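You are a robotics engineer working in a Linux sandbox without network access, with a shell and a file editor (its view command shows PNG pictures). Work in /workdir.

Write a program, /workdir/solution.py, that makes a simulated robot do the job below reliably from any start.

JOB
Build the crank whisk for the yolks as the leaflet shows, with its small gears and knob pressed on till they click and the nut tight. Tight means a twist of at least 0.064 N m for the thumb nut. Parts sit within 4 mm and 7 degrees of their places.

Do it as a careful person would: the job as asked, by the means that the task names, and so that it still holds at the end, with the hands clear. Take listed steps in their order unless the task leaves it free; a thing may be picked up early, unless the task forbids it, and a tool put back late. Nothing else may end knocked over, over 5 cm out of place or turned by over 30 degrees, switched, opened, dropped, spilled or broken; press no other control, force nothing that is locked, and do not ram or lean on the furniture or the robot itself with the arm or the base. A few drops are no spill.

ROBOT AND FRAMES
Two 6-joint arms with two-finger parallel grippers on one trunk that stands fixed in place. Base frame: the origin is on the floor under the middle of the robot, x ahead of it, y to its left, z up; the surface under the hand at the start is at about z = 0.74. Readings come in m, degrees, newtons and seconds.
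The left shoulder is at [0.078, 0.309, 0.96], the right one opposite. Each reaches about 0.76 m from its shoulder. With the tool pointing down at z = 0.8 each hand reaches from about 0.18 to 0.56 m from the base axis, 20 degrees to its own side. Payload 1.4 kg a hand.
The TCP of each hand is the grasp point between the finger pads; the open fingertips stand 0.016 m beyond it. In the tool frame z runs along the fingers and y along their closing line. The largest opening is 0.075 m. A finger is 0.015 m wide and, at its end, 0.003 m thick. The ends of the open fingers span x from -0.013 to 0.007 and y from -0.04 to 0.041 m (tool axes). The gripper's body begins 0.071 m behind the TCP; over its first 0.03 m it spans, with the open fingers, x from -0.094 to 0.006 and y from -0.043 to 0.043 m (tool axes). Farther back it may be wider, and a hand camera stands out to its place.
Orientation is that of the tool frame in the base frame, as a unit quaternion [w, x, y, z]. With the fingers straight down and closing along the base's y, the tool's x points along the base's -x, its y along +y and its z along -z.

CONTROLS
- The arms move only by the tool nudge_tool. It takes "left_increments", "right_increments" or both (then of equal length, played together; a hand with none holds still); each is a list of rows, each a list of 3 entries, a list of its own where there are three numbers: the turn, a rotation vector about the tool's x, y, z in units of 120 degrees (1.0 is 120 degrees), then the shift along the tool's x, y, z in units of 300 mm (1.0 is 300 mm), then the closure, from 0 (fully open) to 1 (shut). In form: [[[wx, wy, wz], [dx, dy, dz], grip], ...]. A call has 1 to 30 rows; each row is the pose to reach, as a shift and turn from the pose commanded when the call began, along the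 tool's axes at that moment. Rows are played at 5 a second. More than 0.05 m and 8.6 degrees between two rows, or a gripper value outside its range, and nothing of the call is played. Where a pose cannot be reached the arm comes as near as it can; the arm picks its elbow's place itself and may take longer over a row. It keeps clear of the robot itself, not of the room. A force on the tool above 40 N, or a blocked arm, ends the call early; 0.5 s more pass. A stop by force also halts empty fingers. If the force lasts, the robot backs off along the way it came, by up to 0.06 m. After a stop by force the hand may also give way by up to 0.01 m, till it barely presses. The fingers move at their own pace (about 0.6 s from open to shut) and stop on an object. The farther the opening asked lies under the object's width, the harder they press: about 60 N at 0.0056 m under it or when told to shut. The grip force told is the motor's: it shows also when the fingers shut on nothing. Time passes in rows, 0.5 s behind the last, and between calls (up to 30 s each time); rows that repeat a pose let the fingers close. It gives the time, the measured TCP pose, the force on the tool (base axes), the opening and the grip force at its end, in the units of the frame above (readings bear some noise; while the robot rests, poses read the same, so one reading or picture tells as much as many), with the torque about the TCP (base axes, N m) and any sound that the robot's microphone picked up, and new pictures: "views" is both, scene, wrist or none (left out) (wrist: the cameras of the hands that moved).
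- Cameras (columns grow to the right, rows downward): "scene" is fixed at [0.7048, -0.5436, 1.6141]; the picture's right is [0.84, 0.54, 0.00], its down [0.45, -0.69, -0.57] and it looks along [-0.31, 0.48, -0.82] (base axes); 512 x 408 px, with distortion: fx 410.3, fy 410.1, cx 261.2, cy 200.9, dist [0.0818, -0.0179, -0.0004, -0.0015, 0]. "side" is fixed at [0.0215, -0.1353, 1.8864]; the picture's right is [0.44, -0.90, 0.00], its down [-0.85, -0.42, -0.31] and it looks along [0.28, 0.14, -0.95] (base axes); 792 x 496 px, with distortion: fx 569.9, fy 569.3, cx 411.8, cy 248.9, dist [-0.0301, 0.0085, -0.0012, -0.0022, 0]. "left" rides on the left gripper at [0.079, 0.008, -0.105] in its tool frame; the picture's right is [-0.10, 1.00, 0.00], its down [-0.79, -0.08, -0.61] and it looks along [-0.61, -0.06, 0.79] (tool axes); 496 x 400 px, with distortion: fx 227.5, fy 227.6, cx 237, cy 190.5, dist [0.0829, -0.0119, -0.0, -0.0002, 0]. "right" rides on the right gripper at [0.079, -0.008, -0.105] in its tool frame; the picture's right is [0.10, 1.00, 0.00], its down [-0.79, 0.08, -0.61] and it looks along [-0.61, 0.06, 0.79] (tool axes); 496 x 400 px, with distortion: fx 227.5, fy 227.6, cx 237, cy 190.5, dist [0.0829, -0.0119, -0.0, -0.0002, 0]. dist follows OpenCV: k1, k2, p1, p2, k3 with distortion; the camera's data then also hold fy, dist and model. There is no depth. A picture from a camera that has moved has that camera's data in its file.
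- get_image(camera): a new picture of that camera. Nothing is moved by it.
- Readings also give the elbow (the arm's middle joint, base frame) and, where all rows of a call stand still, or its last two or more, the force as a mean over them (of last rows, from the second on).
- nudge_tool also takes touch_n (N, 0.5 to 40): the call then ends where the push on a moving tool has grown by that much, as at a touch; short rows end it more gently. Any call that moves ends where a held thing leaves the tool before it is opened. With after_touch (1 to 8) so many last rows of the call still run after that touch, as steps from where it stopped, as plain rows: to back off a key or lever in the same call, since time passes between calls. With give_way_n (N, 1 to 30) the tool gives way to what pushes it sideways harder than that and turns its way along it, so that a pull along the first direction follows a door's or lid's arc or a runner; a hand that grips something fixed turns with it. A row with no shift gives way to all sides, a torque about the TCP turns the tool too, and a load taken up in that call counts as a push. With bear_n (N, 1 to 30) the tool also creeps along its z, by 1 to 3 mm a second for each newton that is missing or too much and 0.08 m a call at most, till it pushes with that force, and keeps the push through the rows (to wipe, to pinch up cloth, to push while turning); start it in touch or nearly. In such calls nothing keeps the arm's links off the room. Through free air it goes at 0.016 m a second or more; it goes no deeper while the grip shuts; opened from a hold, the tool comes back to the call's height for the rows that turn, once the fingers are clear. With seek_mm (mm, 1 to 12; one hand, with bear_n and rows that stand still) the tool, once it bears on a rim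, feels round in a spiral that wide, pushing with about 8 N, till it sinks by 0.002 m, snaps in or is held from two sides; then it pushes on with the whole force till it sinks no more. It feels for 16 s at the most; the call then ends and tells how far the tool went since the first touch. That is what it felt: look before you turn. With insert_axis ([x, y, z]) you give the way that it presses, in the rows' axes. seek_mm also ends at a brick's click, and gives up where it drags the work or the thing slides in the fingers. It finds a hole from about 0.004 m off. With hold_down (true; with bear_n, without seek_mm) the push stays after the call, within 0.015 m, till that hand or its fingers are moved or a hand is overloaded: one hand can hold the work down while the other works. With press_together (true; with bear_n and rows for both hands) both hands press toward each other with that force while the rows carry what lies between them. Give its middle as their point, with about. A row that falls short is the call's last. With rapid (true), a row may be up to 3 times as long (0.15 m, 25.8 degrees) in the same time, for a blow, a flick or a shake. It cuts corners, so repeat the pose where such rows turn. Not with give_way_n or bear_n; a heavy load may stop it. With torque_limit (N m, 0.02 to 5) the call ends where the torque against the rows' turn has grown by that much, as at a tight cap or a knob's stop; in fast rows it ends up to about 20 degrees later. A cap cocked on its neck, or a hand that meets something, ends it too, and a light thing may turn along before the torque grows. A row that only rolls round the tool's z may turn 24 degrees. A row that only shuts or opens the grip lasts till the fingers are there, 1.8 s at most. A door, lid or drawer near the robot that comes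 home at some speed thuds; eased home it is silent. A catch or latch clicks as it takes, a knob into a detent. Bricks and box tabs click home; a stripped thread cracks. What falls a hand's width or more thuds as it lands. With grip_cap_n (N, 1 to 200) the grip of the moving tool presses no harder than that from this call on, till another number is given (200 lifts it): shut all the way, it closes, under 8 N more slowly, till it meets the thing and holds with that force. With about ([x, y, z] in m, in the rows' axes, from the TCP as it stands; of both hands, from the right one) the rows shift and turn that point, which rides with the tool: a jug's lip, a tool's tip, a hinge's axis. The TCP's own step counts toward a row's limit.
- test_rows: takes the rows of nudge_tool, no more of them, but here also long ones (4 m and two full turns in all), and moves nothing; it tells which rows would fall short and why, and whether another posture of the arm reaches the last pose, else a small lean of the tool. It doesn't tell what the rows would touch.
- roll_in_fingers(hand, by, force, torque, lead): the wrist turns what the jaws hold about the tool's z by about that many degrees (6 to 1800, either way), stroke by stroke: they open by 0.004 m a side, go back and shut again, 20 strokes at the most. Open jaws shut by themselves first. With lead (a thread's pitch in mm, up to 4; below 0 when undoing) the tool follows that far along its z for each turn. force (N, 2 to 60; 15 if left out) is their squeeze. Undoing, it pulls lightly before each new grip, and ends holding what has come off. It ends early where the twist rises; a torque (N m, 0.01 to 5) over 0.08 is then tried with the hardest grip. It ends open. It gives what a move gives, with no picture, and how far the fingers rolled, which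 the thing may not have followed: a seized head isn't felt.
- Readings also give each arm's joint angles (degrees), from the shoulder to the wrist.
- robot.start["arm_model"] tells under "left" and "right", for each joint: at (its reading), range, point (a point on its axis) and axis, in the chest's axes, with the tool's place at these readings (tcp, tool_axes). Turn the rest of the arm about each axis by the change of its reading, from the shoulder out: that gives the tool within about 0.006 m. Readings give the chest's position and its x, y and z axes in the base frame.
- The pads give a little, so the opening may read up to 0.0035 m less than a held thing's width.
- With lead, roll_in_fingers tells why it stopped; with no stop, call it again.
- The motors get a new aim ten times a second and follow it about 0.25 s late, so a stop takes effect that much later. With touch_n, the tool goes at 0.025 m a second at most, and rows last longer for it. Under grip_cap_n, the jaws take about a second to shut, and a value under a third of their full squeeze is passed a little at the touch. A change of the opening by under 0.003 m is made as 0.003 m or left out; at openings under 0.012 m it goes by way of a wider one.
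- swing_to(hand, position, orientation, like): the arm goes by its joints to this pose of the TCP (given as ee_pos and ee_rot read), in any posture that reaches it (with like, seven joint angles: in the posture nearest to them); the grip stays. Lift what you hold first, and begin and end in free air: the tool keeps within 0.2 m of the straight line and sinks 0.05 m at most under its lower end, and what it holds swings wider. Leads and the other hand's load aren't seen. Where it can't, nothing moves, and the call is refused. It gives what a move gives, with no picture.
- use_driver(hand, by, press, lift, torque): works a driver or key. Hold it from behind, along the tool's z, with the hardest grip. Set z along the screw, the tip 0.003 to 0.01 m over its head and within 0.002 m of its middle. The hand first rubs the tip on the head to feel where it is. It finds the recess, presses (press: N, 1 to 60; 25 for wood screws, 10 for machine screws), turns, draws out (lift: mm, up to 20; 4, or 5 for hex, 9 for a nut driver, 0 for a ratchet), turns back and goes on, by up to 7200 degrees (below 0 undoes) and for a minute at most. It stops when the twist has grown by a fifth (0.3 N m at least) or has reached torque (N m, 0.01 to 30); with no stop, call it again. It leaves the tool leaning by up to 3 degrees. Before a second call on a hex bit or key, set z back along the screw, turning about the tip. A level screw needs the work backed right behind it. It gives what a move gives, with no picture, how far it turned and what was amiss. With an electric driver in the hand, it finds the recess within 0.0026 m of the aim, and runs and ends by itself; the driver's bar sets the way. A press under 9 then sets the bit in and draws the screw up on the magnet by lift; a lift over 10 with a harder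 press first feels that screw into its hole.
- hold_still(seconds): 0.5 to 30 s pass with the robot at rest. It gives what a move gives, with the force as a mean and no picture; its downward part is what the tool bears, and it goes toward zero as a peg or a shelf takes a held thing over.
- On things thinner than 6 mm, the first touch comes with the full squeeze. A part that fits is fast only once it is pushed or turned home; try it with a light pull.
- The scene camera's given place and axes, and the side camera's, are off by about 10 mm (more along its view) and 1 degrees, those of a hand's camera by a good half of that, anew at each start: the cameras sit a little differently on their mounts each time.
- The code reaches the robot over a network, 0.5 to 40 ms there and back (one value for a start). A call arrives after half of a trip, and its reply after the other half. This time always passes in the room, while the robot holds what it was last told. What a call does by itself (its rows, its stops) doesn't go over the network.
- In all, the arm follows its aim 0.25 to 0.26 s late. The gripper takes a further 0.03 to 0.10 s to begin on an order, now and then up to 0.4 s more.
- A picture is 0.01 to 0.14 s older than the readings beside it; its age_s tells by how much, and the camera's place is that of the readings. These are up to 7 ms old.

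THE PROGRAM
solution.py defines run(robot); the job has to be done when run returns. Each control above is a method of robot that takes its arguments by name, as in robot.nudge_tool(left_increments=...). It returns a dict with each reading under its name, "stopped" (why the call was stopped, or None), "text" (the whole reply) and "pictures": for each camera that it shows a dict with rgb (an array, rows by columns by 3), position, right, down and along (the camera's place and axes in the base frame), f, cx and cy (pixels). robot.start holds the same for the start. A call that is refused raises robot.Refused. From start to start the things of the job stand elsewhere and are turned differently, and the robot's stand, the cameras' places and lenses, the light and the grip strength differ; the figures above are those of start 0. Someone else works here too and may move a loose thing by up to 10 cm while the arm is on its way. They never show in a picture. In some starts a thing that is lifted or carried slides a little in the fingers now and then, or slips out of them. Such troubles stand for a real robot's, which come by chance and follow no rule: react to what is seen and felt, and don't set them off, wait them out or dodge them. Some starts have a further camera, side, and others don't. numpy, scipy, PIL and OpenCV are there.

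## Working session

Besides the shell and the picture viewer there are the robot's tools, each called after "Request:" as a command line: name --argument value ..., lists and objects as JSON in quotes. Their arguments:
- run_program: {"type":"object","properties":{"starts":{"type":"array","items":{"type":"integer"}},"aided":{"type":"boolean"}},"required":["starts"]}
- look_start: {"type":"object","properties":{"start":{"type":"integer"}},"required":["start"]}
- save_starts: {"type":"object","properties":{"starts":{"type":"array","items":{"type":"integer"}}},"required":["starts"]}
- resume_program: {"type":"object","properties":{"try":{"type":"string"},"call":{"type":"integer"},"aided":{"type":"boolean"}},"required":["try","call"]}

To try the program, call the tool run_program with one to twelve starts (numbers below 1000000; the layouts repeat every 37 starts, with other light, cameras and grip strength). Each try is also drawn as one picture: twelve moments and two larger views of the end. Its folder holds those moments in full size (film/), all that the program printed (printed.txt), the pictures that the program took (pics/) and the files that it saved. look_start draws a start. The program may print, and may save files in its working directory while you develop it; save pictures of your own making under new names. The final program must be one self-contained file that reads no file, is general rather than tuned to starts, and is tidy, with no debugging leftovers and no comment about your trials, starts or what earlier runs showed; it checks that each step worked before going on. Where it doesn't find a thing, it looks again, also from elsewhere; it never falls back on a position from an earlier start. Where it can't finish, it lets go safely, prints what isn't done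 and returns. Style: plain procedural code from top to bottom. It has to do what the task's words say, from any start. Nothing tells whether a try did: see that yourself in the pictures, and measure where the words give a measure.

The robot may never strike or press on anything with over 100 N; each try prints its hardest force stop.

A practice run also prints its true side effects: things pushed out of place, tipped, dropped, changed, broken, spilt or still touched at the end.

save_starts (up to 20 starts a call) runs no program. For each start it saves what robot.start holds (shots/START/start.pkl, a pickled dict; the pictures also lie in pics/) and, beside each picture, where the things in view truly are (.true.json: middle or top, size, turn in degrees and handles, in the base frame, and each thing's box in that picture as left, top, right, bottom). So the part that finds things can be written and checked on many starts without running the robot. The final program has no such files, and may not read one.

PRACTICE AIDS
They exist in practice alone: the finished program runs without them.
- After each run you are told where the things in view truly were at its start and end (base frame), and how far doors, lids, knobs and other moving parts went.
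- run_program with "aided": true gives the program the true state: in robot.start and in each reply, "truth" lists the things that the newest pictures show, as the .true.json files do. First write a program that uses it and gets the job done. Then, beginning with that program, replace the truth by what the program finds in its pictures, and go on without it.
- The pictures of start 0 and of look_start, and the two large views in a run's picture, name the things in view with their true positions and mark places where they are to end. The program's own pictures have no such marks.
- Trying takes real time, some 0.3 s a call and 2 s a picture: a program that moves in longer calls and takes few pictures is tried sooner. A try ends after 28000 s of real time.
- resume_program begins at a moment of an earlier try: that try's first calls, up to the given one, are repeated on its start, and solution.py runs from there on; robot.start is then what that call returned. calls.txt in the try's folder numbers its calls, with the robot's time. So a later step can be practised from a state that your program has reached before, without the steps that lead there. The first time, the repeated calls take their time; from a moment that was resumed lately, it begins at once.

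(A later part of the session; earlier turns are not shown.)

Request:
run_program --starts '[300,301,302,303,304,305,306,307,308,309,310,311]' --aided false

```text
start 300: the program ran to its end; ended at 2235 s after 1728 calls; force stops 0; side effects: none; picture: runs/051_start300/film.png
truly, at the start (base frame, m): beating bowl middle [0.436, 0.098, 0.784], turned -75.0 degrees; wire beater middle [0.541, 0.296, 0.765], turned -163.0 degrees; wire beater middle [0.237, 0.436, 0.755], turned 160.0 degrees; gear lid middle [0.538, 0.434, 0.789], turned -172.0 degrees; drive gear middle [0.52, -0.377, 0.766], turned 177.0 degrees; gear cover middle [0.503, -0.076, 0.767], turned 90.0 degrees; crank arm middle [0.258, 0.076, 0.75], turned 18.0 degrees; small gear middle [0.242, -0.269, 0.758], turned 79.0 degrees; small gear middle [0.414, -0.256, 0.758], turned -148.0 degrees; thumb nut middle [0.306, -0.312, 0.753], turned 88.0 degrees; crank knob middle [0.252, -0.053, 0.762], turned -121.0 degrees; gear board middle [0.388, -0.171, 0.745], turned -92.0 degrees; beater board middle [0.442, 0.355, 0.753], turned -84.0 degrees
truly, at the end (base frame, m): beating bowl middle [0.33, -0.15, 0.794], turned 1.0 degrees; wire beater middle [0.351, -0.166, 0.806], turned 2.0 degrees; wire beater middle [0.309, -0.166, 0.806], turned -21.0 degrees; gear lid middle [0.303, -0.15, 0.867], turned -1.0 degrees; drive gear middle [0.33, -0.125, 0.869], turned -141.0 degrees; gear cover middle [0.329, -0.15, 0.86], turned 0.0 degrees; crank arm middle [0.344, -0.146, 0.888], turned -56.0 degrees; small gear middle [0.351, -0.167, 0.852], turned -149.0 degrees; small gear middle [0.309, -0.166, 0.852], turned -136.0 degrees; thumb nut middle [0.33, -0.125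, 0.903], turned 107.0 degrees; crank knob middle [0.362, -0.173, 0.901], turned 148.0 degrees; beater board middle [0.442, 0.355, 0.753], turned -84.0 degrees; gear board middle [0.387, -0.172, 0.745], turned -92.0 degrees

start 301: the program ran to its end; ended at 2514 s after 1928 calls; force stops 0; side effects: none; picture: runs/051_start301/film.png
truly, at the start (base frame, m): beating bowl middle [0.481, 0.041, 0.784], turned -101.0 degrees; wire beater middle [0.361, 0.343, 0.765], turned 75.0 degrees; wire beater middle [0.273, 0.039, 0.754], turned -134.0 degrees; gear lid middle [0.554, 0.358, 0.789], turned -169.0 degrees; drive gear middle [0.619, -0.39, 0.773], turned -179.0 degrees; gear cover middle [0.563, -0.21, 0.767], turned 100.0 degrees; crank arm middle [0.284, -0.312, 0.757], turned -63.0 degrees; small gear middle [0.539, -0.106, 0.748], turned 30.0 degrees; small gear middle [0.307, -0.054, 0.748], turned 127.0 degrees; thumb nut middle [0.344, -0.413, 0.757], turned 42.0 degrees; crank knob middle [0.388, -0.33, 0.762], turned -171.0 degrees; gear board middle [0.444, -0.272, 0.745], turned -81.0 degrees; beater board middle [0.451, 0.305, 0.753], turned -106.0 degrees
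truly, at the end (base frame, m): beating bowl middle [0.422, 0.062, 0.784], turned 90.0 degrees; wire beater middle [0.437, 0.083, 0.796], turned 91.0 degrees; wire beater middle [0.438, 0.041, 0.796], turned 91.0 degrees; gear lid middle [0.422, 0.035, 0.857], turned 91.0 degrees; drive gear middle [0.396, 0.061, 0.859], turned -102.0 degrees; gear cover middle [0.421, 0.061, 0.85], turned 92.0 degrees; crank arm middle [0.416, 0.076, 0.878], turned 36.0 degrees; small gear middle [0.438, 0.041, 0.842], turned -9.0 degrees; small gear middle [0.436, 0.083, 0.842], turned -22.0 degrees; thumb nut middle [0.396, 0.061, 0.893], turned 40.0 degrees; crank knob middle [0.443, 0.096, 0.891], turned -121.0 degrees; beater board middle [0.451, 0.305, 0.753], turned -106.0 degrees; gear board middle [0.444, -0.272, 0.745], turned -81.0 degrees
At 810 s, trying again: the left hand was stopped: stopped in row 3 (left hand): the held thing left the tool; the commanded pose is now the measured one

start 302: the program ran to its end; ended at 2609 s after 2024 calls; force stops 0; side effects: none; picture: runs/051_start302/film.png
truly, at the start (base frame, m): beating bowl middle [0.513, 0.207, 0.784], turned -86.0 degrees; wire beater middle [0.509, 0.427, 0.765], turned 178.0 degrees; wire beater middle [0.502, 0.338, 0.755], turned 86.0 degrees; gear lid middle [0.701, 0.558, 0.789], turned 12.0 degrees; drive gear middle [0.511, -0.213, 0.771], turned 70.0 degrees; gear cover middle [0.582, -0.001, 0.767], turned 167.0 degrees; crank arm middle [0.678, 0.133, 0.75], turned 132.0 degrees; small gear middle [0.429, -0.163, 0.758], turned -157.0 degrees; small gear middle [0.39, 0.031, 0.748], turned 61.0 degrees; thumb nut middle [0.601, -0.236, 0.747], turned -3.0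 degrees; crank knob middle [0.683, -0.116, 0.762], turned -101.0 degrees; gear board middle [0.568, -0.05, 0.745], turned -90.0 degrees; beater board middle [0.594, 0.508, 0.753], turned -92.0 degrees
truly, at the end (base frame, m): beating bowl middle [0.448, 0.194, 0.784], turned -178.0 degrees; wire beater middle [0.427, 0.21, 0.796], turned 123.0 degrees; wire beater middle [0.468, 0.21, 0.796], turned -68.0 degrees; gear lid middle [0.475, 0.194, 0.857], turned -179.0 degrees; drive gear middle [0.448, 0.168, 0.859], turned 169.0 degrees; gear cover middle [0.449, 0.193, 0.85], turned 179.0 degrees; crank arm middle [0.434, 0.189, 0.878], turned 124.0 degrees; small gear middle [0.468, 0.21, 0.842], turned -123.0 degrees; small gear middle [0.427, 0.21, 0.842], turned -88.0 degrees; thumb nut middle [0.448, 0.169, 0.893], turned 36.0 degrees; crank knob middle [0.415, 0.217, 0.891], turned 64.0 degrees
At 581 s, trying again: the left arm was stopped on its way: stopped in row 6 (left hand): the held thing left the tool; the commanded pose is now the measured one
At 906 s, trying again: the left arm was stopped on its way: stopped in row 7 (left hand): the held thing left the tool; the commanded pose is now the measured one
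At 2499 s, trying again: no finger can reach the place to push

start 303: the program ran to its end; ended at 2414 s after 1894 calls; force stops 0; side effects: none; picture: runs/051_start303/film.png
truly, at the start (base frame, m): beating bowl middle [0.483, -0.008, 0.784], turned -95.0 degrees; wire beater middle [0.621, 0.197, 0.756], turned -162.0 degrees; wire beater middle [0.376, -0.02, 0.755], turned 24.0 degrees; gear lid middle [0.545, 0.395, 0.789], turned -99.0 degrees; drive gear middle [0.624, -0.407, 0.771], turned 123.0 degrees; gear cover middle [0.618, -0.185, 0.767], turned -19.0 degrees; crank arm middle [0.352, -0.181, 0.76], turned 136.0 degrees; small gear middle [0.663, -0.068, 0.748], turned 172.0 degrees; small gear middle [0.34, -0.371, 0.75], turned -148.0 degrees; thumb nut middle [0.532, -0.437, 0.747], turned -176.0 degrees; crank knob middle [0.334, -0.308, 0.752], turned 162.0 degrees; beater board middle [0.523, 0.33, 0.753], turned -87.0 degrees; gear board middle [0.511, -0.251, 0.745], turned -87.0 degrees
truly, at the end (base frame, m): beating bowl middle [0.407, 0.137, 0.784], turned 157.0 degrees; wire beater middle [0.433, 0.142, 0.796], turned 168.0 degrees; wire beater middle [0.394, 0.16, 0.796], turned -123.0 degrees; gear lid middle [0.432, 0.125, 0.857], turned 156.0 degrees; drive gear middle [0.397, 0.113, 0.859], turned -153.0 degrees; gear cover middle [0.408, 0.135, 0.85], turned 157.0 degrees; crank arm middle [0.393, 0.138, 0.878], turned 100.0 degrees; small gear middle [0.433, 0.141, 0.842], turned 16.0 degrees; small gear middle [0.394, 0.16, 0.842], turned 111.0 degrees; thumb nut middle [0.397, 0.113, 0.893], turned -108.0 degrees; crank knob middle [0.387, 0.171, 0.891], turned -150.0 degrees; beater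 board middle [0.523, 0.33, 0.753], turned -87.0 degrees; gear board middle [0.511, -0.251, 0.745], turned -87.0 degrees
At 280 s, trying again: the left arm was stopped on its way: stopped in row 7 (left hand): the held thing left the tool; the commanded pose is now the measured one

start 304: the program ran to its end; ended at 2252 s after 1729 calls; force stops 0; side effects: none; picture: runs/051_start304/film.png
truly, at the start (base frame, m): beating bowl middle [0.505, 0.143, 0.784], turned -87.0 degrees; wire beater middle [0.396, 0.214, 0.755], turned 27.0 degrees; wire beater middle [0.348, 0.29, 0.755], turned -71.0 degrees; gear lid middle [0.583, 0.418, 0.789], turned 116.0 degrees; drive gear middle [0.474, -0.049, 0.776], turned -70.0 degrees; gear cover middle [0.625, -0.05, 0.767], turned -121.0 degrees; crank arm middle [0.33, 0.08, 0.75], turned -78.0 degrees; small gear middle [0.318, -0.203, 0.748], turned 41.0 degrees; small gear middle [0.507, -0.253, 0.748], turned -31.0 degrees; thumb nut middle [0.627, 0.071, 0.747], turned -91.0 degrees; crank knob middle [0.396, 0.081, 0.752], turned -165.0 degrees; beater board middle [0.522, 0.424, 0.753], turned -87.0 degrees
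truly, at the end (base frame, m): beating bowl middle [0.406, -0.316, 0.784], turned 34.0 degrees; wire beater middle [0.398, -0.342, 0.796], turned 22.0 degrees; wire beater middle [0.433, -0.318, 0.796], turned 56.0 degrees; gear lid middle [0.384, -0.331, 0.857], turned 34.0 degrees; drive gear middle [0.392, -0.295, 0.859], turned -99.0 degrees; gear cover middle [0.405, -0.317, 0.85], turned 34.0 degrees; crank arm middle [0.415, -0.305, 0.878], turned -23.0 degrees; small gear middle [0.398, -0.342, 0.842], turned -119.0 degrees; small gear middle [0.433, -0.318, 0.842], turned 132.0 degrees; thumb nut middle [0.392, -0.295, 0.893], turned -62.0 degrees; crank knob middle [0.446, -0.318, 0.891], turned 113.0 degrees; beater board middle [0.522, 0.424, 0.753], turned -87.0 degrees

start 305: the program ran to its end; ended at 2432 s after 1899 calls; force stops 0; side effects: none; picture: runs/051_start305/film.png
truly, at the start (base frame, m): beating bowl middle [0.38, 0.153, 0.784], turned -95.0 degrees; wire beater middle [0.349, 0.297, 0.756], turned 11.0 degrees; wire beater middle [0.501, 0.333, 0.765], turned 96.0 degrees; gear lid middle [0.482, 0.504, 0.789], turned -89.0 degrees; drive gear middle [0.424, -0.21, 0.776], turned -165.0 degrees; gear cover middle [0.545, -0.041, 0.765], turned -177.0 degrees; crank arm middle [0.355, -0.043, 0.76], turned -55.0 degrees; small gear middle [0.552, 0.067, 0.748], turned 129.0 degrees; small gear middle [0.225, -0.222, 0.748], turned -29.0 degrees; thumb nut middle [0.521, -0.27, 0.757], turned 136.0 degrees; crank knob middle [0.337, -0.275, 0.762], turned -168.0 degrees; gear board middle [0.413, -0.146, 0.745], turned -91.0 degrees; beater board middle [0.412, 0.442, 0.753], turned -101.0 degrees
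truly, at the end (base frame, m): beating bowl middle [0.326, 0.106, 0.784], turned 180.0 degrees; wire beater middle [0.306, 0.121, 0.796], turned 9.0 degrees; wire beater middle [0.348, 0.121, 0.796], turned 141.0 degrees; gear lid middle [0.353, 0.104, 0.857], turned 179.0 degrees; drive gear middle [0.326, 0.079, 0.859], turned -87.0 degrees; gear cover middle [0.328, 0.105, 0.85], turned 177.0 degrees; crank arm middle [0.312, 0.1, 0.878], turned 123.0 degrees; small gear middle [0.306, 0.121, 0.842], turned 112.0 degrees; small gear middle [0.348, 0.12, 0.842], turned -6.0 degrees; thumb nut middle [0.326, 0.08, 0.893], turned 173.0 degrees; crank knob middle [0.294, 0.128, 0.891], turned -110.0 degrees; beater board middle [0.412, 0.442, 0.753], turned -101.0 degrees
At 668 s, trying again: the beater cannot be brought home as it is held
At 746 s, trying again: the beater is not in the fingers
At 860 s, trying again: the beater is not in the fingers

start 306: the program ran to its end; ended at 2257 s after 1797 calls; force stops 0; side effects: none; picture: runs/051_start306/film.png
truly, at the start (base frame, m): beating bowl middle [0.42, 0.217, 0.784], turned -63.0 degrees; wire beater middle [0.258, 0.472, 0.755], turned -27.0 degrees; wire beater middle [0.242, 0.152, 0.755], turned -30.0 degrees; gear lid middle [0.489, 0.546, 0.789], turned -106.0 degrees; drive gear middle [0.527, -0.271, 0.772], turned 164.0 degrees; gear cover middle [0.533, -0.02, 0.767], turned -179.0 degrees; crank arm middle [0.406, -0.043, 0.76], turned 147.0 degrees; small gear middle [0.225, 0.081, 0.748], turned -176.0 degrees; small gear middle [0.275, 0.057, 0.748], turned -7.0 degrees; thumb nut middle [0.351, -0.128, 0.757], turned 92.0 degrees; crank knob middle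 [0.36, -0.197, 0.762], turned 24.0 degrees; beater board middle [0.433, 0.476, 0.753], turned -91.0 degrees
truly, at the end (base frame, m): beating bowl middle [0.421, 0.215, 0.784], turned -65.0 degrees; wire beater middle [0.416, 0.19, 0.796], turned 76.0 degrees; wire beater middle [0.397, 0.228, 0.796], turned 166.0 degrees; gear lid middle [0.41, 0.24, 0.857], turned -65.0 degrees; drive gear middle [0.444, 0.227, 0.859], turned -83.0 degrees; gear cover middle [0.421, 0.216, 0.85], turned -63.0 degrees; crank arm middle [0.432, 0.205, 0.878], turned -121.0 degrees; small gear middle [0.417, 0.19, 0.842], turned 35.0 degrees; small gear middle [0.398, 0.228, 0.842], turned 2.0 degrees; thumb nut middle [0.444, 0.227, 0.893], turned 142.0 degrees; crank knob middle [0.414, 0.177, 0.891], turned -116.0 degrees; beater board middle [0.433, 0.476, 0.753], turned -91.0 degrees
At 468 s, trying again: the right arm was stopped on its way: stopped in row 7 (right hand): the held thing left the tool; the commanded pose is now the measured one

start 307: the program ran to its end; ended at 3917 s after 3453 calls; force stops 0; side effects: none; picture: runs/051_start307/film.png
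truly, at the start (base frame, m): beating bowl middle [0.445, 0.106, 0.784], turned -88.0 degrees; wire beater middle [0.342, 0.281, 0.756], turned 109.0 degrees; wire beater middle [0.409, 0.508, 0.756], turned 26.0 degrees; gear lid middle [0.583, 0.463, 0.789], turned 157.0 degrees; drive gear middle [0.569, -0.284, 0.776], turned -157.0 degrees; gear cover middle [0.59, -0.127, 0.767], turned 90.0 degrees; crank arm middle [0.286, 0.157, 0.75], turned -149.0 degrees; small gear middle [0.301, 0.078, 0.748], turned 119.0 degrees; small gear middle [0.384, -0.224, 0.758], turned -35.0 degrees; thumb nut middle [0.309, -0.179, 0.747], turned 35.0 degrees; crank knob middle [0.446, -0.105, 0.762], turned -175.0 degrees; beater board middle [0.503, 0.377, 0.753], turned -84.0 degrees; gear board middle [0.487, -0.149, 0.745], turned -101.0 degrees
truly, at the end (base frame, m): beating bowl middle [0.46, 0.053, 0.789], turned 176.0 degrees; wire beater middle [0.44, 0.071, 0.8], turned 148.0 degrees; wire beater middle [0.482, 0.069, 0.8], turned -135.0 degrees; gear lid middle [0.488, 0.059, 0.862], turned -180.0 degrees; drive gear middle [0.523, -0.357, 0.766], turned -44.0 degrees; gear cover middle [0.59, -0.128, 0.767], turned 90.0 degrees; crank arm middle [0.286, 0.157, 0.75], turned -149.0 degrees; small gear middle [0.44, 0.073, 0.845], turned -41.0 degrees; small gear middle [0.482, 0.074, 0.845], turned -8.0 degrees; thumb nut middle [0.309, -0.179, 0.747], turned 35.0 degrees; crank knob middle [0.445, -0.11, 0.762], turned -111.0 degrees; beater board middle [0.503, 0.377, 0.753], turned -84.0 degrees
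At 366 s, trying again: the left arm was stopped on its way: stopped in row 7 (left hand): the held thing left the tool; the commanded pose is now the measured one
At 854 s, trying again: the whisk is not where it was
At 1004 s, trying again: the small gear does not go into its seat
At 1164 s, trying again: the small gear does not go into its seat
At 1702 s, trying again: the drive gear does not go into its seat
At 1929 s, trying again: the drive gear does not go into its seat
At 2150 s, trying again: the drive gear does not go into its seat
At 2390 s, trying again: the drive gear does not go into its seat
At 2591 s, trying again: the drive gear does not go into its seat
At 2812 s, trying again: the drive gear does not go into its seat
At 3032 s, trying again: the drive gear does not go into its seat
At 3265 s, trying again: the drive gear does not go into its seat
At 3473 s, trying again: the drive gear does not go into its seat
At 3670 s, trying again: the drive gear does not go into its seat
At 3892 s, trying again: the drive gear does not go into its seat
Not done: the right arm was stopped on its way: stopped in row 16 (right hand): the held thing left the tool; the commanded pose is now the measured one
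Not done: not fitted: drive gear, cover, crank, nut, knob

start 308: the program ran to its end; ended at 2185 s after 1685 calls; force stops 0; side effects: none; picture: runs/051_start308/film.png
truly, at the start (base frame, m): beating bowl middle [0.545, 0.137, 0.784], turned -95.0 degrees; wire beater middle [0.421, 0.5, 0.755], turned -75.0 degrees; wire beater middle [0.389, 0.285, 0.755], turned 95.0 degrees; gear lid middle [0.647, 0.348, 0.789], turned 12.0 degrees; drive gear middle [0.491, 0.004, 0.772], turned 88.0 degrees; gear cover middle [0.726, -0.197, 0.767], turned 10.0 degrees; crank arm middle [0.545, -0.207, 0.76], turned -169.0 degrees; small gear middle [0.384, -0.175, 0.748], turned 114.0 degrees; small gear middle [0.373, 0.201, 0.748], turned 21.0 degrees; thumb nut middle [0.512, -0.13, 0.757], turned 89.0 degrees; crank knob middle [0.617, -0.259, 0.762], turned 9.0 degrees; beater board middle [0.592, 0.379, 0.753], turned -85.0 degrees
truly, at the end (base frame, m): beating bowl middle [0.448, 0.122, 0.784], turned 32.0 degrees; wire beater middle [0.475, 0.12, 0.796], turned 163.0 degrees; wire beater middle [0.439, 0.097, 0.796], turned 103.0 degrees; gear lid middle [0.425, 0.107, 0.857], turned 33.0 degrees; drive gear middle [0.434, 0.142, 0.859], turned 49.0 degrees; gear cover middle [0.447, 0.121, 0.85], turned 32.0 degrees; crank arm middle [0.457, 0.132, 0.878], turned -24.0 degrees; small gear middle [0.438, 0.096, 0.842], turned 157.0 degrees; small gear middle [0.474, 0.12, 0.842], turned -179.0 degrees; thumb nut middle [0.434, 0.143, 0.893], turned 100.0 degrees; crank knob middle [0.488, 0.119, 0.891], turned -51.0 degrees
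At 489 s, trying again: the beater is not in the fingers

start 309: the program ran to its end; ended at 3156 s after 2030 calls; force stops 0; side effects: none; picture: runs/051_start309/film.png
truly, at the start (base frame, m): beating bowl middle [0.381, 0.185, 0.784], turned -84.0 degrees; wire beater middle [0.268, 0.399, 0.756], turned 53.0 degrees; wire beater middle [0.468, 0.346, 0.765], turned -172.0 degrees; gear lid middle [0.544, 0.52, 0.789], turned 97.0 degrees; drive gear middle [0.541, -0.185, 0.776], turned -113.0 degrees; gear cover middle [0.493, -0.045, 0.767], turned -90.0 degrees; crank arm middle [0.382, -0.044, 0.76], turned 107.0 degrees; small gear middle [0.342, 0.074, 0.748], turned -140.0 degrees; small gear middle [0.488, -0.272, 0.748], turned -55.0 degrees; thumb nut middle [0.44, -0.257, 0.747], turned 111.0 degrees; crank knob middle [0.313, -0.179, 0.762], turned -78.0 degrees; gear board middle [0.418, -0.1, 0.745], turned -90.0 degrees; beater board middle [0.443, 0.461, 0.753], turned -89.0 degrees
truly, at the end (base frame, m): beating bowl middle [0.381, 0.185, 0.784], turned -84.0 degrees; wire beater middle [0.363, 0.204, 0.796], turned 107.0 degrees; wire beater middle [0.367, 0.162, 0.796], turned 15.0 degrees; gear lid middle [0.378, 0.211, 0.857], turned -85.0 degrees; drive gear middle [0.405, 0.187, 0.859], turned -96.0 degrees; gear cover middle [0.381, 0.184, 0.85], turned -86.0 degrees; crank arm middle [0.378, -0.067, 0.762], turned 113.0 degrees; small gear middle [0.367, 0.162, 0.842], turned -136.0 degrees; small gear middle [0.363, 0.205, 0.842], turned -69.0 degrees; thumb nut middle [0.44, -0.257, 0.747], turned 111.0 degrees; crank knob middle [0.318, -0.179, 0.762], turned -14.0 degrees; beater board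 middle [0.443, 0.461, 0.753], turned -89.0 degrees
At 1047 s, trying again: the cover is not in the fingers
At 1276 s, trying again: the left arm was stopped on its way: stopped in row 4 (left hand): the held thing left the tool; the commanded pose is now the measured one
At 2300 s, trying again: no crank is to be seen
At 2886 s, trying again: no crank is to be seen
At 3098 s, trying again: no crank is to be seen
At 3137 s, trying again: no crank is to be seen
At 3139 s, trying again: no crank is to be seen
At 3140 s, trying again: no crank is to be seen
At 3142 s, trying again: no crank is to be seen
At 3143 s, trying again: no crank is to be seen
At 3145 s, trying again: no crank is to be seen
At 3146 s, trying again: no crank is to be seen
Not done: no crank is to be seen
Not done: not fitted: crank, nut, knob

start 310: the program ran to its end; ended at 2499 s after 1971 calls; force stops 0; side effects: none; picture: runs/051_start310/film.png
truly, at the start (base frame, m): beating bowl middle [0.455, 0.174, 0.784], turned -86.0 degrees; wire beater middle [0.298, 0.554, 0.756], turned 98.0 degrees; wire beater middle [0.418, 0.657, 0.755], turned 121.0 degrees; gear lid middle [0.513, 0.404, 0.789], turned 102.0 degrees; drive gear middle [0.539, -0.219, 0.772], turned -40.0 degrees; gear cover middle [0.532, -0.07, 0.767], turned 170.0 degrees; crank arm middle [0.318, -0.146, 0.76], turned 73.0 degrees; small gear middle [0.336, 0.192, 0.748], turned 103.0 degrees; small gear middle [0.308, 0.022, 0.758], turned 13.0 degrees; thumb nut middle [0.369, 0.064, 0.757], turned -20.0 degrees; crank knob middle [0.344, 0.13, 0.752], turned -100.0 degrees; gear board middle [0.44, -0.065, 0.745], turned -88.0 degrees; beater board middle [0.482, 0.477, 0.753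], turned -90.0 degrees
truly, at the end (base frame, m): beating bowl middle [0.351, -0.301, 0.784], turned 31.0 degrees; wire beater middle [0.341, -0.326, 0.796], turned 92.0 degrees; wire beater middle [0.377, -0.305, 0.796], turned -119.0 degrees; gear lid middle [0.328, -0.316, 0.857], turned 31.0 degrees; drive gear middle [0.338, -0.28, 0.859], turned -95.0 degrees; gear cover middle [0.352, -0.302, 0.85], turned 31.0 degrees; crank arm middle [0.36, -0.291, 0.878], turned -25.0 degrees; small gear middle [0.342, -0.326, 0.842], turned 179.0 degrees; small gear middle [0.378, -0.305, 0.842], turned 154.0 degrees; thumb nut middle [0.338, -0.28, 0.893], turned -40.0 degrees; crank knob middle [0.391, -0.305, 0.891], turned 127.0 degrees; beater board middle [0.482, 0.477, 0.753], turned -90.0 degrees
At 368 s, trying again: the left arm was stopped on its way: stopped in row 1 (left hand): the held thing left the tool; the commanded pose is now the measured one

start 311: the program ran to its end; ended at 2575 s after 2011 calls; force stops 0; side effects: none; picture: runs/051_start311/film.png
truly, at the start (base frame, m): beating bowl middle [0.506, 0.217, 0.784], turned -65.0 degrees; wire beater middle [0.546, 0.686, 0.756], turned -84.0 degrees; wire beater middle [0.343, 0.178, 0.755], turned 98.0 degrees; gear lid middle [0.589, 0.474, 0.789], turned 180.0 degrees; drive gear middle [0.458, -0.12, 0.776], turned -97.0 degrees; gear cover middle [0.613, -0.02, 0.767], turned 35.0 degrees; crank arm middle [0.526, -0.228, 0.75], turned 1.0 degrees; small gear middle [0.615, -0.191, 0.758], turned -8.0 degrees; small gear middle [0.317, 0.116, 0.748], turned -163.0 degrees; thumb nut middle [0.673, -0.238, 0.747], turned -137.0 degrees; crank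 knob middle [0.467, 0.079, 0.752], turned 127.0 degrees; beater board middle [0.528, 0.55, 0.753], turned -100.0 degrees
truly, at the end (base frame, m): beating bowl middle [0.396, 0.301, 0.784], turned 153.0 degrees; wire beater middle [0.385, 0.325, 0.796], turned 98.0 degrees; wire beater middle [0.421, 0.306, 0.796], turned 147.0 degrees; gear lid middle [0.418, 0.289, 0.857], turned 151.0 degrees; drive gear middle [0.382, 0.279, 0.859], turned -18.0 degrees; gear cover middle [0.394, 0.302, 0.85], turned 151.0 degrees; crank arm middle [0.38, 0.304, 0.878], turned 95.0 degrees; small gear middle [0.421, 0.306, 0.842], turned -160.0 degrees; small gear middle [0.385, 0.325, 0.842], turned -140.0 degrees; thumb nut middle [0.383, 0.279, 0.893], turned -75.0 degrees; crank knob middle [0.378, 0.338, 0.891], turned 119.0 degrees; beater board middle [0.528, 0.55, 0.753], turned -100.0 degrees
At 1107 s, trying again: the small gear is not in the fingers
```

View /workdir/runs/051_start307/film.png

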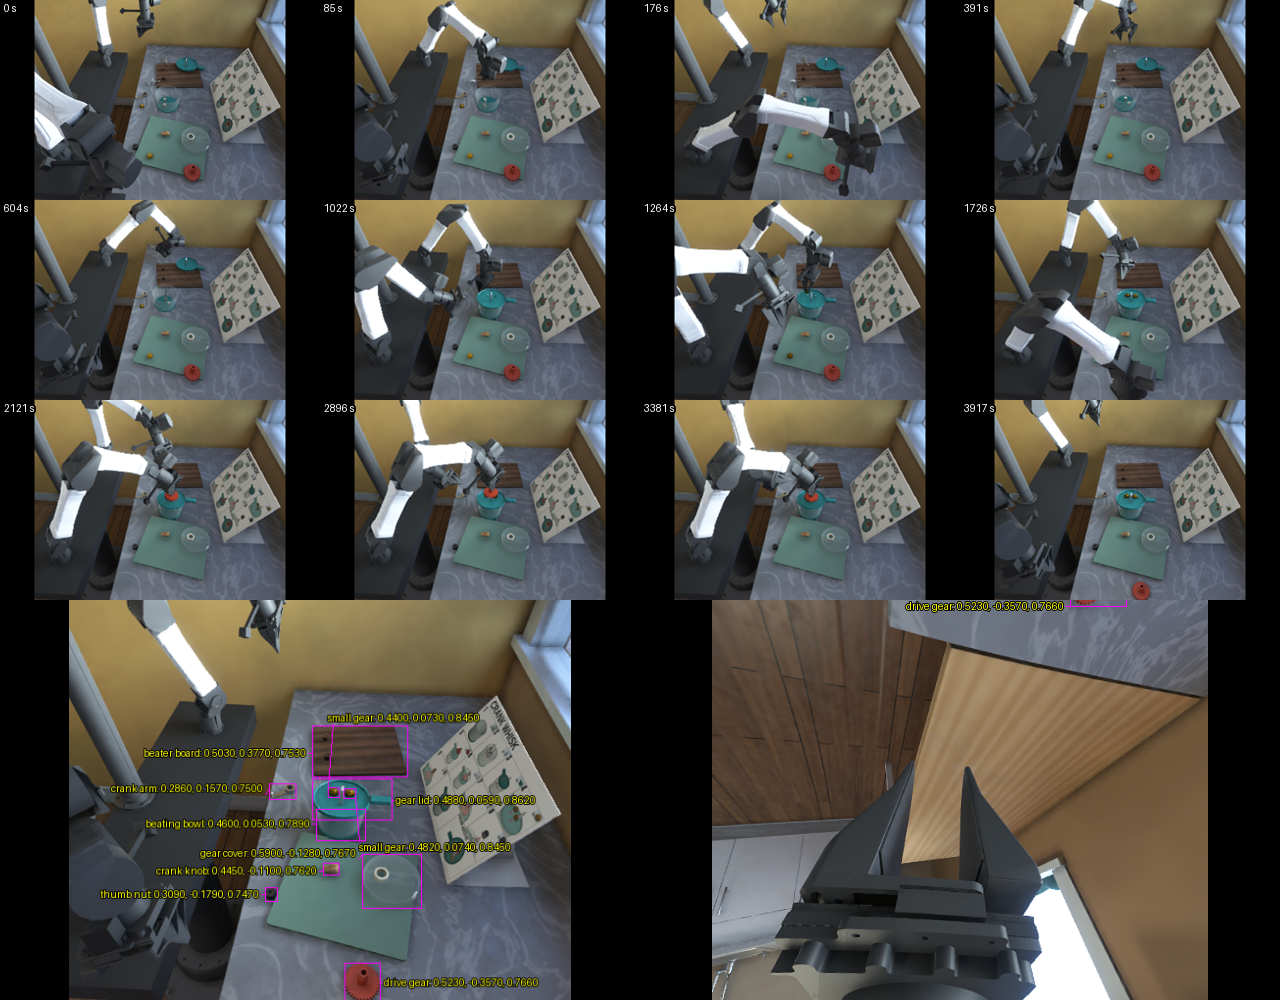

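View /workdir/runs/051_start309/film.png

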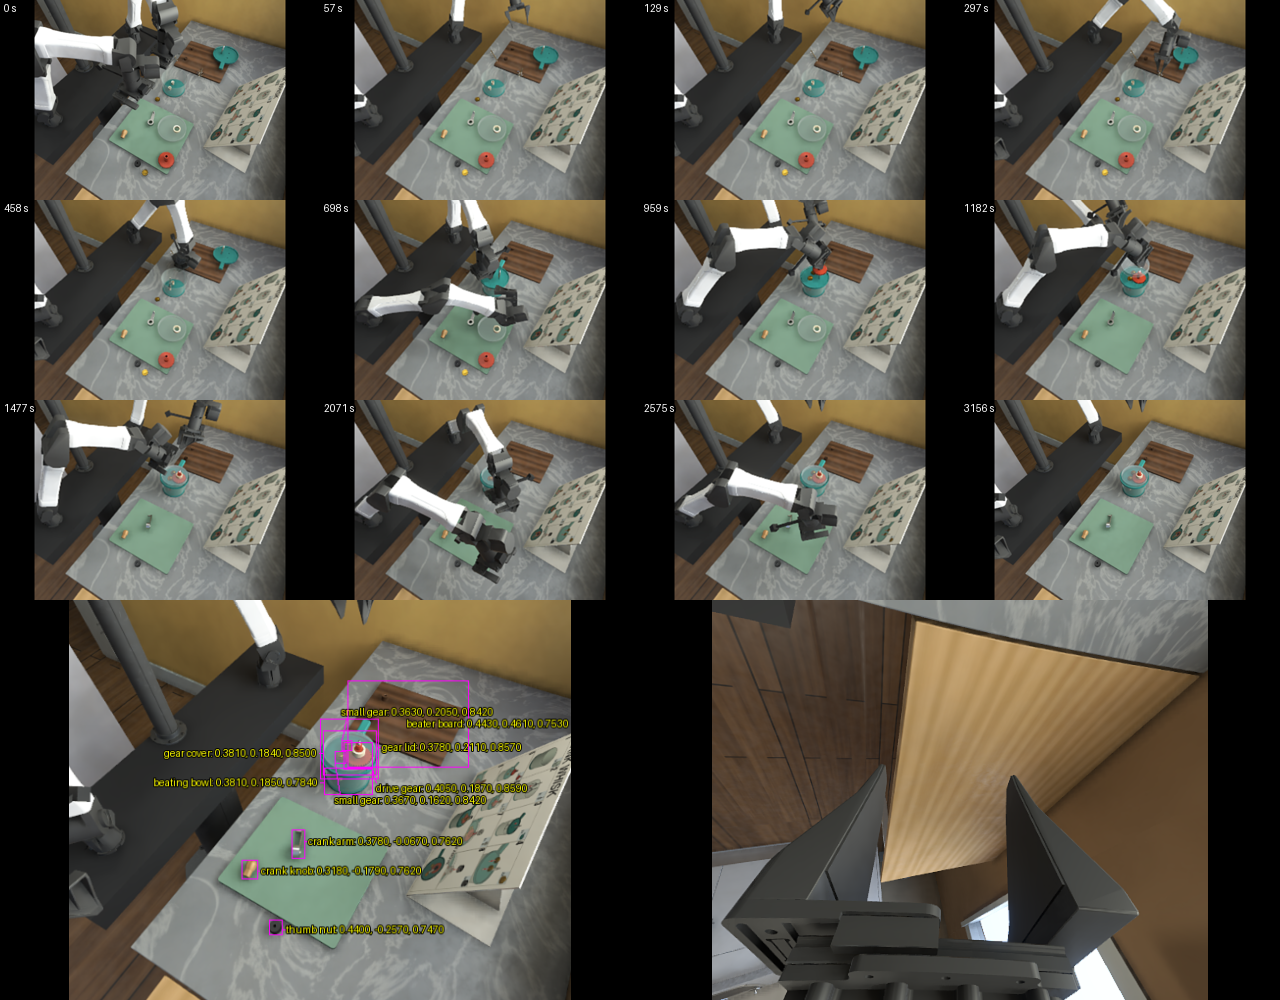

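```bash
cd /workdir; ls runs/051_start307 runs/051_start307/film; ls runs/051_start307/pics | wc -l; ls runs/051_start307/pics | head; head -5 runs/051_start307/calls.txt; cat runs/051_start307/printed.txt | head -5; nproc
```

```text
runs/051_start307:
calls.txt
film
film.png
pics
printed.txt
solution.py

runs/051_start307/film:
00_0s.png
01_85s.png
02_176s.png
03_391s.png
04_604s.png
05_1022s.png
06_1264s.png
07_1726s.png
08_2121s.png
09_2896s.png
10_3381s.png
11_3917s.png
834
000_left.json
000_left.png
000_right.json
000_right.png
000_scene.json
000_scene.png
000_side.json
000_side.png
006_right.json
006_right.png
1 0.1 s test_rows
2 3.8 s nudge_tool
3 3.8 s test_rows
4 9.2 s nudge_tool
5 9.2 s get_image
At 366 s, trying again: the left arm was stopped on its way: stopped in row 7 (left hand): the held thing left the tool; the commanded pose is now the measured one
At 854 s, trying again: the whisk is not where it was
At 1004 s, trying again: the small gear does not go into its seat
At 1164 s, trying again: the small gear does not go into its seat
At 1702 s, trying again: the drive gear does not go into its seat
2
```

```bash
cd /workdir && cat mont.py; awk '$2>255 && $2<480 && $4!="test_rows"' runs/051_start307/calls.txt | awk '{printf "%s:%s:%s ", $1,$2,substr($4,1,3)}'; echo; ls runs/051_start307/pics/*.png | sed 's/.*\///' | awk -F_ '$1>180 && $1<520' | tr '\n' ' '; echo; awk '$2>1235 && $2<1400 && $4!="test_rows"' runs/051_start309/calls.txt | awk '{printf "%s:%s:%s ", $1,$2,substr($4,1,3)}'; cat runs/051_start309/pics/006_right.json
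```

```text
import sys,cv2,numpy as np
# usage: mont.py out cols scale files...
out=sys.argv[1]; cols=int(sys.argv[2]); sc=float(sys.argv[3]); fs=sys.argv[4:]
ims=[]
for f in fs:
    crop=None
    if '@' in f: f,c=f.split('@'); crop=list(map(int,c.split(',')))
    im=cv2.imread(f)
    if crop: im=im[crop[1]:crop[3],crop[0]:crop[2]]
    im=cv2.resize(im,None,fx=sc,fy=sc,interpolation=cv2.INTER_CUBIC if sc>=1 else cv2.INTER_AREA)
    cv2.putText(im,f.split('/')[-1][:-4],(4,14),0,0.5,(0,255,255),1); ims.append(im)
H=max(i.shape[0] for i in ims); W=max(i.shape[1] for i in ims)
rows=(len(ims)+cols-1)//cols
M=np.zeros((rows*H,cols*W,3),np.uint8)
for k,i in enumerate(ims): M[k//cols*H:k//cols*H+i.shape[0],k%cols*W:k%cols*W+i.shape[1]]=i
cv2.imwrite(out,M)
167:264.4:nud 168:264.4:get 170:267.8:nud 172:271.0:nud 173:271.0:get 175:275.4:nud 176:275.4:get 178:279.6:nud 179:279.6:get 180:282.3:nud 182:287.6:nud 183:287.6:get 185:290.1:nud 187:292.0:nud 189:293.4:nud 191:295.0:nud 193:296.4:nud 194:297.7:nud 196:299.9:nud 198:303.6:nud 200:307.1:nud 202:309.1:nud 204:310.9:nud 206:312.6:nud 208:314.4:nud 210:317.0:nud 212:319.9:nud 213:319.9:get 215:323.2:nud 216:323.3:get 218:332.1:nud 219:332.1:get 221:335.0:nud 222:335.0:get 223:341.5:nud 225:345.1:nud 227:348.5:nud 228:348.5:get 230:350.8:nud 232:352.6:nud 234:354.0:nud 236:355.5:nud 238:356.9:nud 240:358.3:nud 242:359.6:nud 244:361.0:nud 245:362.4:nud 247:364.5:nud 249:366.4:nud 250:367.1:nud 252:368.9:nud 253:369.6:nud 255:372.1:nud 256:372.1:get 258:374.3:nud 259:374.3:get 261:376.7:nud 262:376.7:get 264:380.1:nud 265:380.1:get 267:394.1:nud 268:394.1:get 270:396.8:nud 271:396.8:get 273:405.6:nud 274:405.7:get 276:409.5:nud 277:409.5:get 279:414.1:nud 280:414.2:get 282:418.5:nud 283:418.5:get 284:423.7:nud 286:427.3:nud 287:427.3:get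 289:429.7:nud 291:431.5:nud 293:432.8:nud 295:434.4:nud 296:435.7:nud 298:437.9:nud 300:442.4:nud 302:444.5:nud 304:446.3:nud 306:448.1:nud 308:450.2:nud 310:452.8:nud 312:456.7:nud 313:456.7:get 315:460.2:nud 317:463.2:nud 318:463.2:get 319:466.8:nud 321:471.1:nud 323:475.0:nud 324:475.0:get 326:477.3:nud 328:479.3:nud 
181_right.png 189_left.png 193_left.png 198_left.png 202_left.png 205_left.png 209_left.png 241_left.png 244_left.png 248_left.png 251_left.png 258_left.png 287_left.png 290_left.png 293_left.png 296_left.png 300_left.png 303_left.png 306_left.png 309_left.png 313_left.png 316_left.png 320_left.png 347_left.png 353_left.png 359_left.png 386_left.png 387_right.png 403_left.png 404_right.png 413_left.png 414_right.png 435_left.png 436_right.png 446_right.png 451_right.png 454_left.png 460_left.png 464_left.png 497_left.png 498_right.png 509_left.png 510_right.png 513_left.png 514_right.png 
998:1238.5:nud 999:1238.5:get 1001:1241.0:nud 1002:1241.0:get 1003:1245.6:nud 1005:1250.3:nud 1007:1255.0:nud 1008:1255.1:get 1010:1257.3:nud 1012:1259.0:nud 1014:1260.3:nud 1016:1261.7:nud 1018:1263.0:nud 1020:1264.5:nud 1022:1265.8:nud 1024:1267.1:nud 1026:1268.5:nud 1028:1269.8:nud 1029:1271.8:nud 1031:1274.0:nud 1033:1275.8:nud 1034:1276.5:nud 1036:1278.4:nud 1037:1279.1:nud 1039:1281.4:nud 1040:1281.4:get 1042:1284.9:nud 1043:1284.9:get 1045:1287.1:nud 1046:1287.1:get 1048:1291.3:nud 1050:1295.5:nud 1052:1300.8:nud 1053:1300.8:get 1055:1305.4:nud 1056:1305.4:get 1058:1332.4:nud 1059:1332.4:get 1061:1335.3:nud 1062:1335.3:get 1064:1338.5:nud 1065:1338.5:get 1067:1340.8:nud 1068:1340.9:get 1070:1343.0:nud 1071:1343.0:get 1073:1346.2:nud 1074:1346.2:get 1076:1351.2:nud 1077:1351.2:get 1079:1355.2:nud 1080:1355.2:get 1082:1359.2:nud 1083:1359.2:get 1085:1363.5:nud 1087:1367.6:nud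 1089:1370.8:nud 1090:1370.8:get 1092:1374.8:nud 1093:1374.8:get 1095:1377.9:nud 1096:1377.9:get 1098:1380.7:nud 1099:1380.7:get 1101:1383.5:nud 1102:1383.5:get 1104:1387.6:nud 1105:1387.6:get 1107:1391.0:nud 1108:1391.0:get 1110:1396.2:nud 1111:1396.2:get {"position": [0.3387, -0.4279, 1.1118], "right": [0.8239, -0.4511, 0.3432], "down": [-0.4971, -0.866, 0.055], "along": [0.2724, -0.2159, -0.9376], "f": 227.5, "cx": 237.0, "cy": 190.5, "fy": 227.6, "dist": [0.0829, -0.0119, -0.0, -0.0002, 0], "model": "radial", "age_s": 0.134}
```

```bash
cd /workdir/runs/051_start307/pics && python3 /workdir/mont.py /workdir/tmp/a.png 5 0.62 $(ls *.png | awk -F_ '$1>=178 && $1<=436' | sort -n | head -30); cd ../../051_start309/pics; ls *.png | awk -F_ '$1>1000' | sort -n | head -150 | tr '\n' ' '
```

```text
1005_right.png 1006_left.png 1015_right.png 1016_left.png 1039_right.png 1040_left.png 1047_right.png 1050_left.png 1053_right.png 1056_right.png 1063_left.png 1095_left.png 1098_left.png 1101_left.png 1108_right.png 1111_right.png 1115_left.png 1118_left.png 1121_left.png 1124_left.png 1127_left.png 1130_left.png 1133_left.png 1136_left.png 1139_left.png 1146_left.png 1149_left.png 1152_right.png 1155_right.png 1158_right.png 1161_right.png 1164_right.png 1167_right.png 1171_right.png 1180_right.png 1183_right.png 1192_left.png 1195_left.png 1198_left.png 1204_right.png 1207_left.png 1210_left.png 1213_left.png 1216_left.png 1219_left.png 1222_left.png 1229_left.png 1232_left.png 1237_left.png 1240_left.png 1246_left.png 1249_left.png 1252_right.png 1255_right.png 1258_right.png 1261_right.png 1264_right.png 1267_right.png 1270_right.png 1273_right.png 1276_right.png 1283_left.png 1286_left.png 1289_left.png 1293_right.png 1296_right.png 1299_left.png 1302_left.png 1305_left.png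 1308_left.png 1311_left.png 1314_left.png 1317_left.png 1320_left.png 1323_left.png 1328_left.png 1331_left.png 1334_right.png 1337_right.png 1340_right.png 1345_right.png 1348_right.png 1353_right.png 1356_right.png 1359_right.png 1362_right.png 1368_left.png 1373_left.png 1376_left.png 1379_right.png 1382_left.png 1385_left.png 1388_left.png 1391_left.png 1394_left.png 1397_left.png 1400_left.png 1407_left.png 1410_left.png 1416_left.png 1419_left.png 1424_left.png 1427_left.png 1430_left.png 1433_right.png 1436_right.png 1439_right.png 1442_right.png 1445_right.png 1448_right.png 1453_right.png 1462_left.png 1465_left.png 1473_right.png 1476_left.png 1483_left.png 1486_left.png 1489_left.png 1492_left.png 1495_left.png 1498_left.png 1501_left.png 1504_left.png 1509_left.png 1512_left.png 1515_right.png 1518_right.png 1521_right.png 1524_right.png 1528_right.png 1531_right.png 1538_right.png 1541_right.png 1544_right.png 1551_left.png 1554_left.png 1557_left.png 1560_left.png 1563_left.png 1566_left.png 1570_left.png 1573_left.png 1576_left.png 1579_left.png 1582_left.png 1587_left.png 1590_left.png 1595_left.png 1598_right.png 1601_right.png 
```

View /workdir/tmp/a.png

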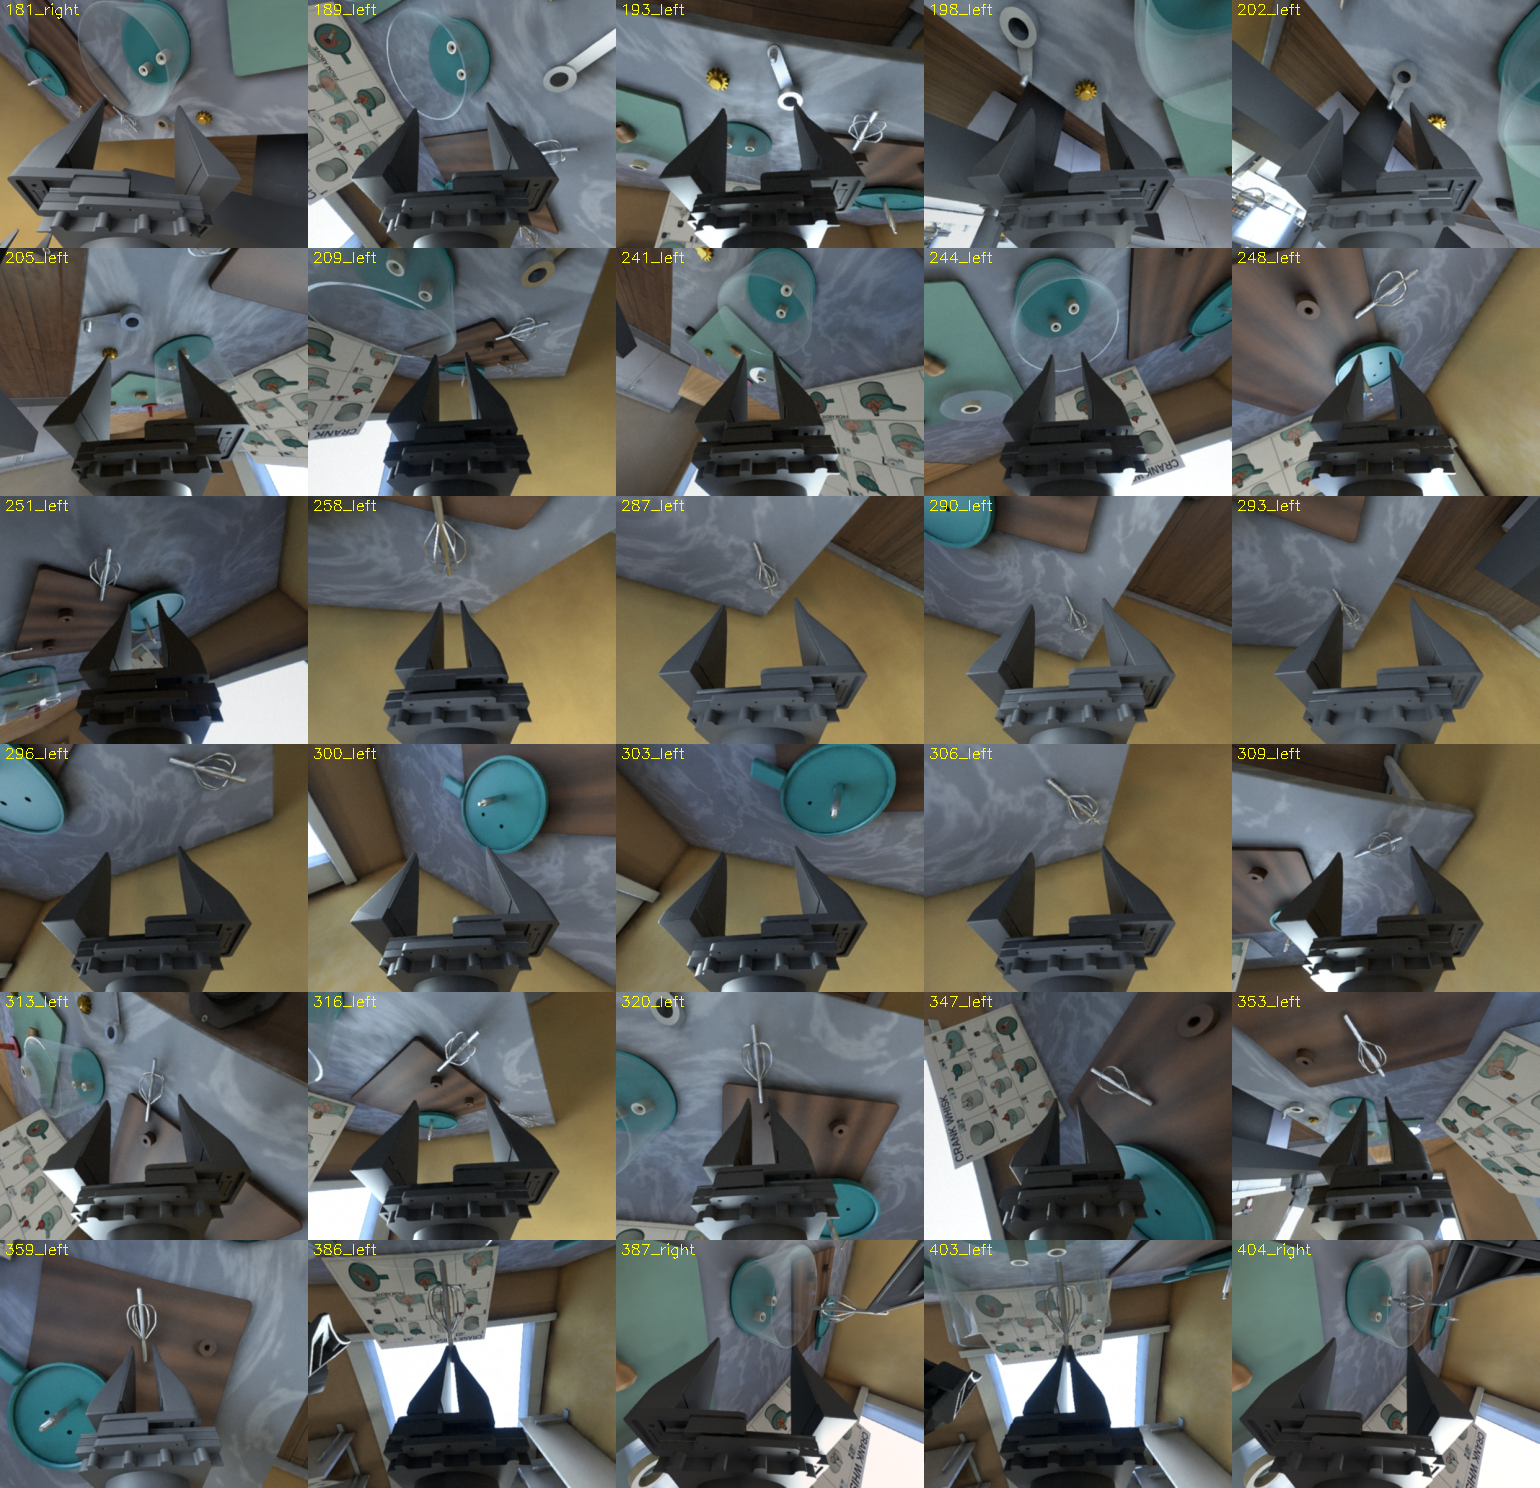

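```bash
cd /workdir/runs/051_start307/pics && python3 /workdir/mont.py /workdir/tmp/a.png 6 0.55 $(ls *.png | awk -F_ '$1>=413 && $1<=800' | sort -n | head -42); cd ..; python3 /workdir/mont.py /workdir/tmp/b.png 3 1.6 film/03_391s.png@170,130,420,380 film/04_604s.png@170,130,420,380 film/05_1022s.png@170,130,420,380; python3 -c "
import cv2;print(cv2.imread('film/03_391s.png').shape)"
```

```text
(400, 640, 3)
```

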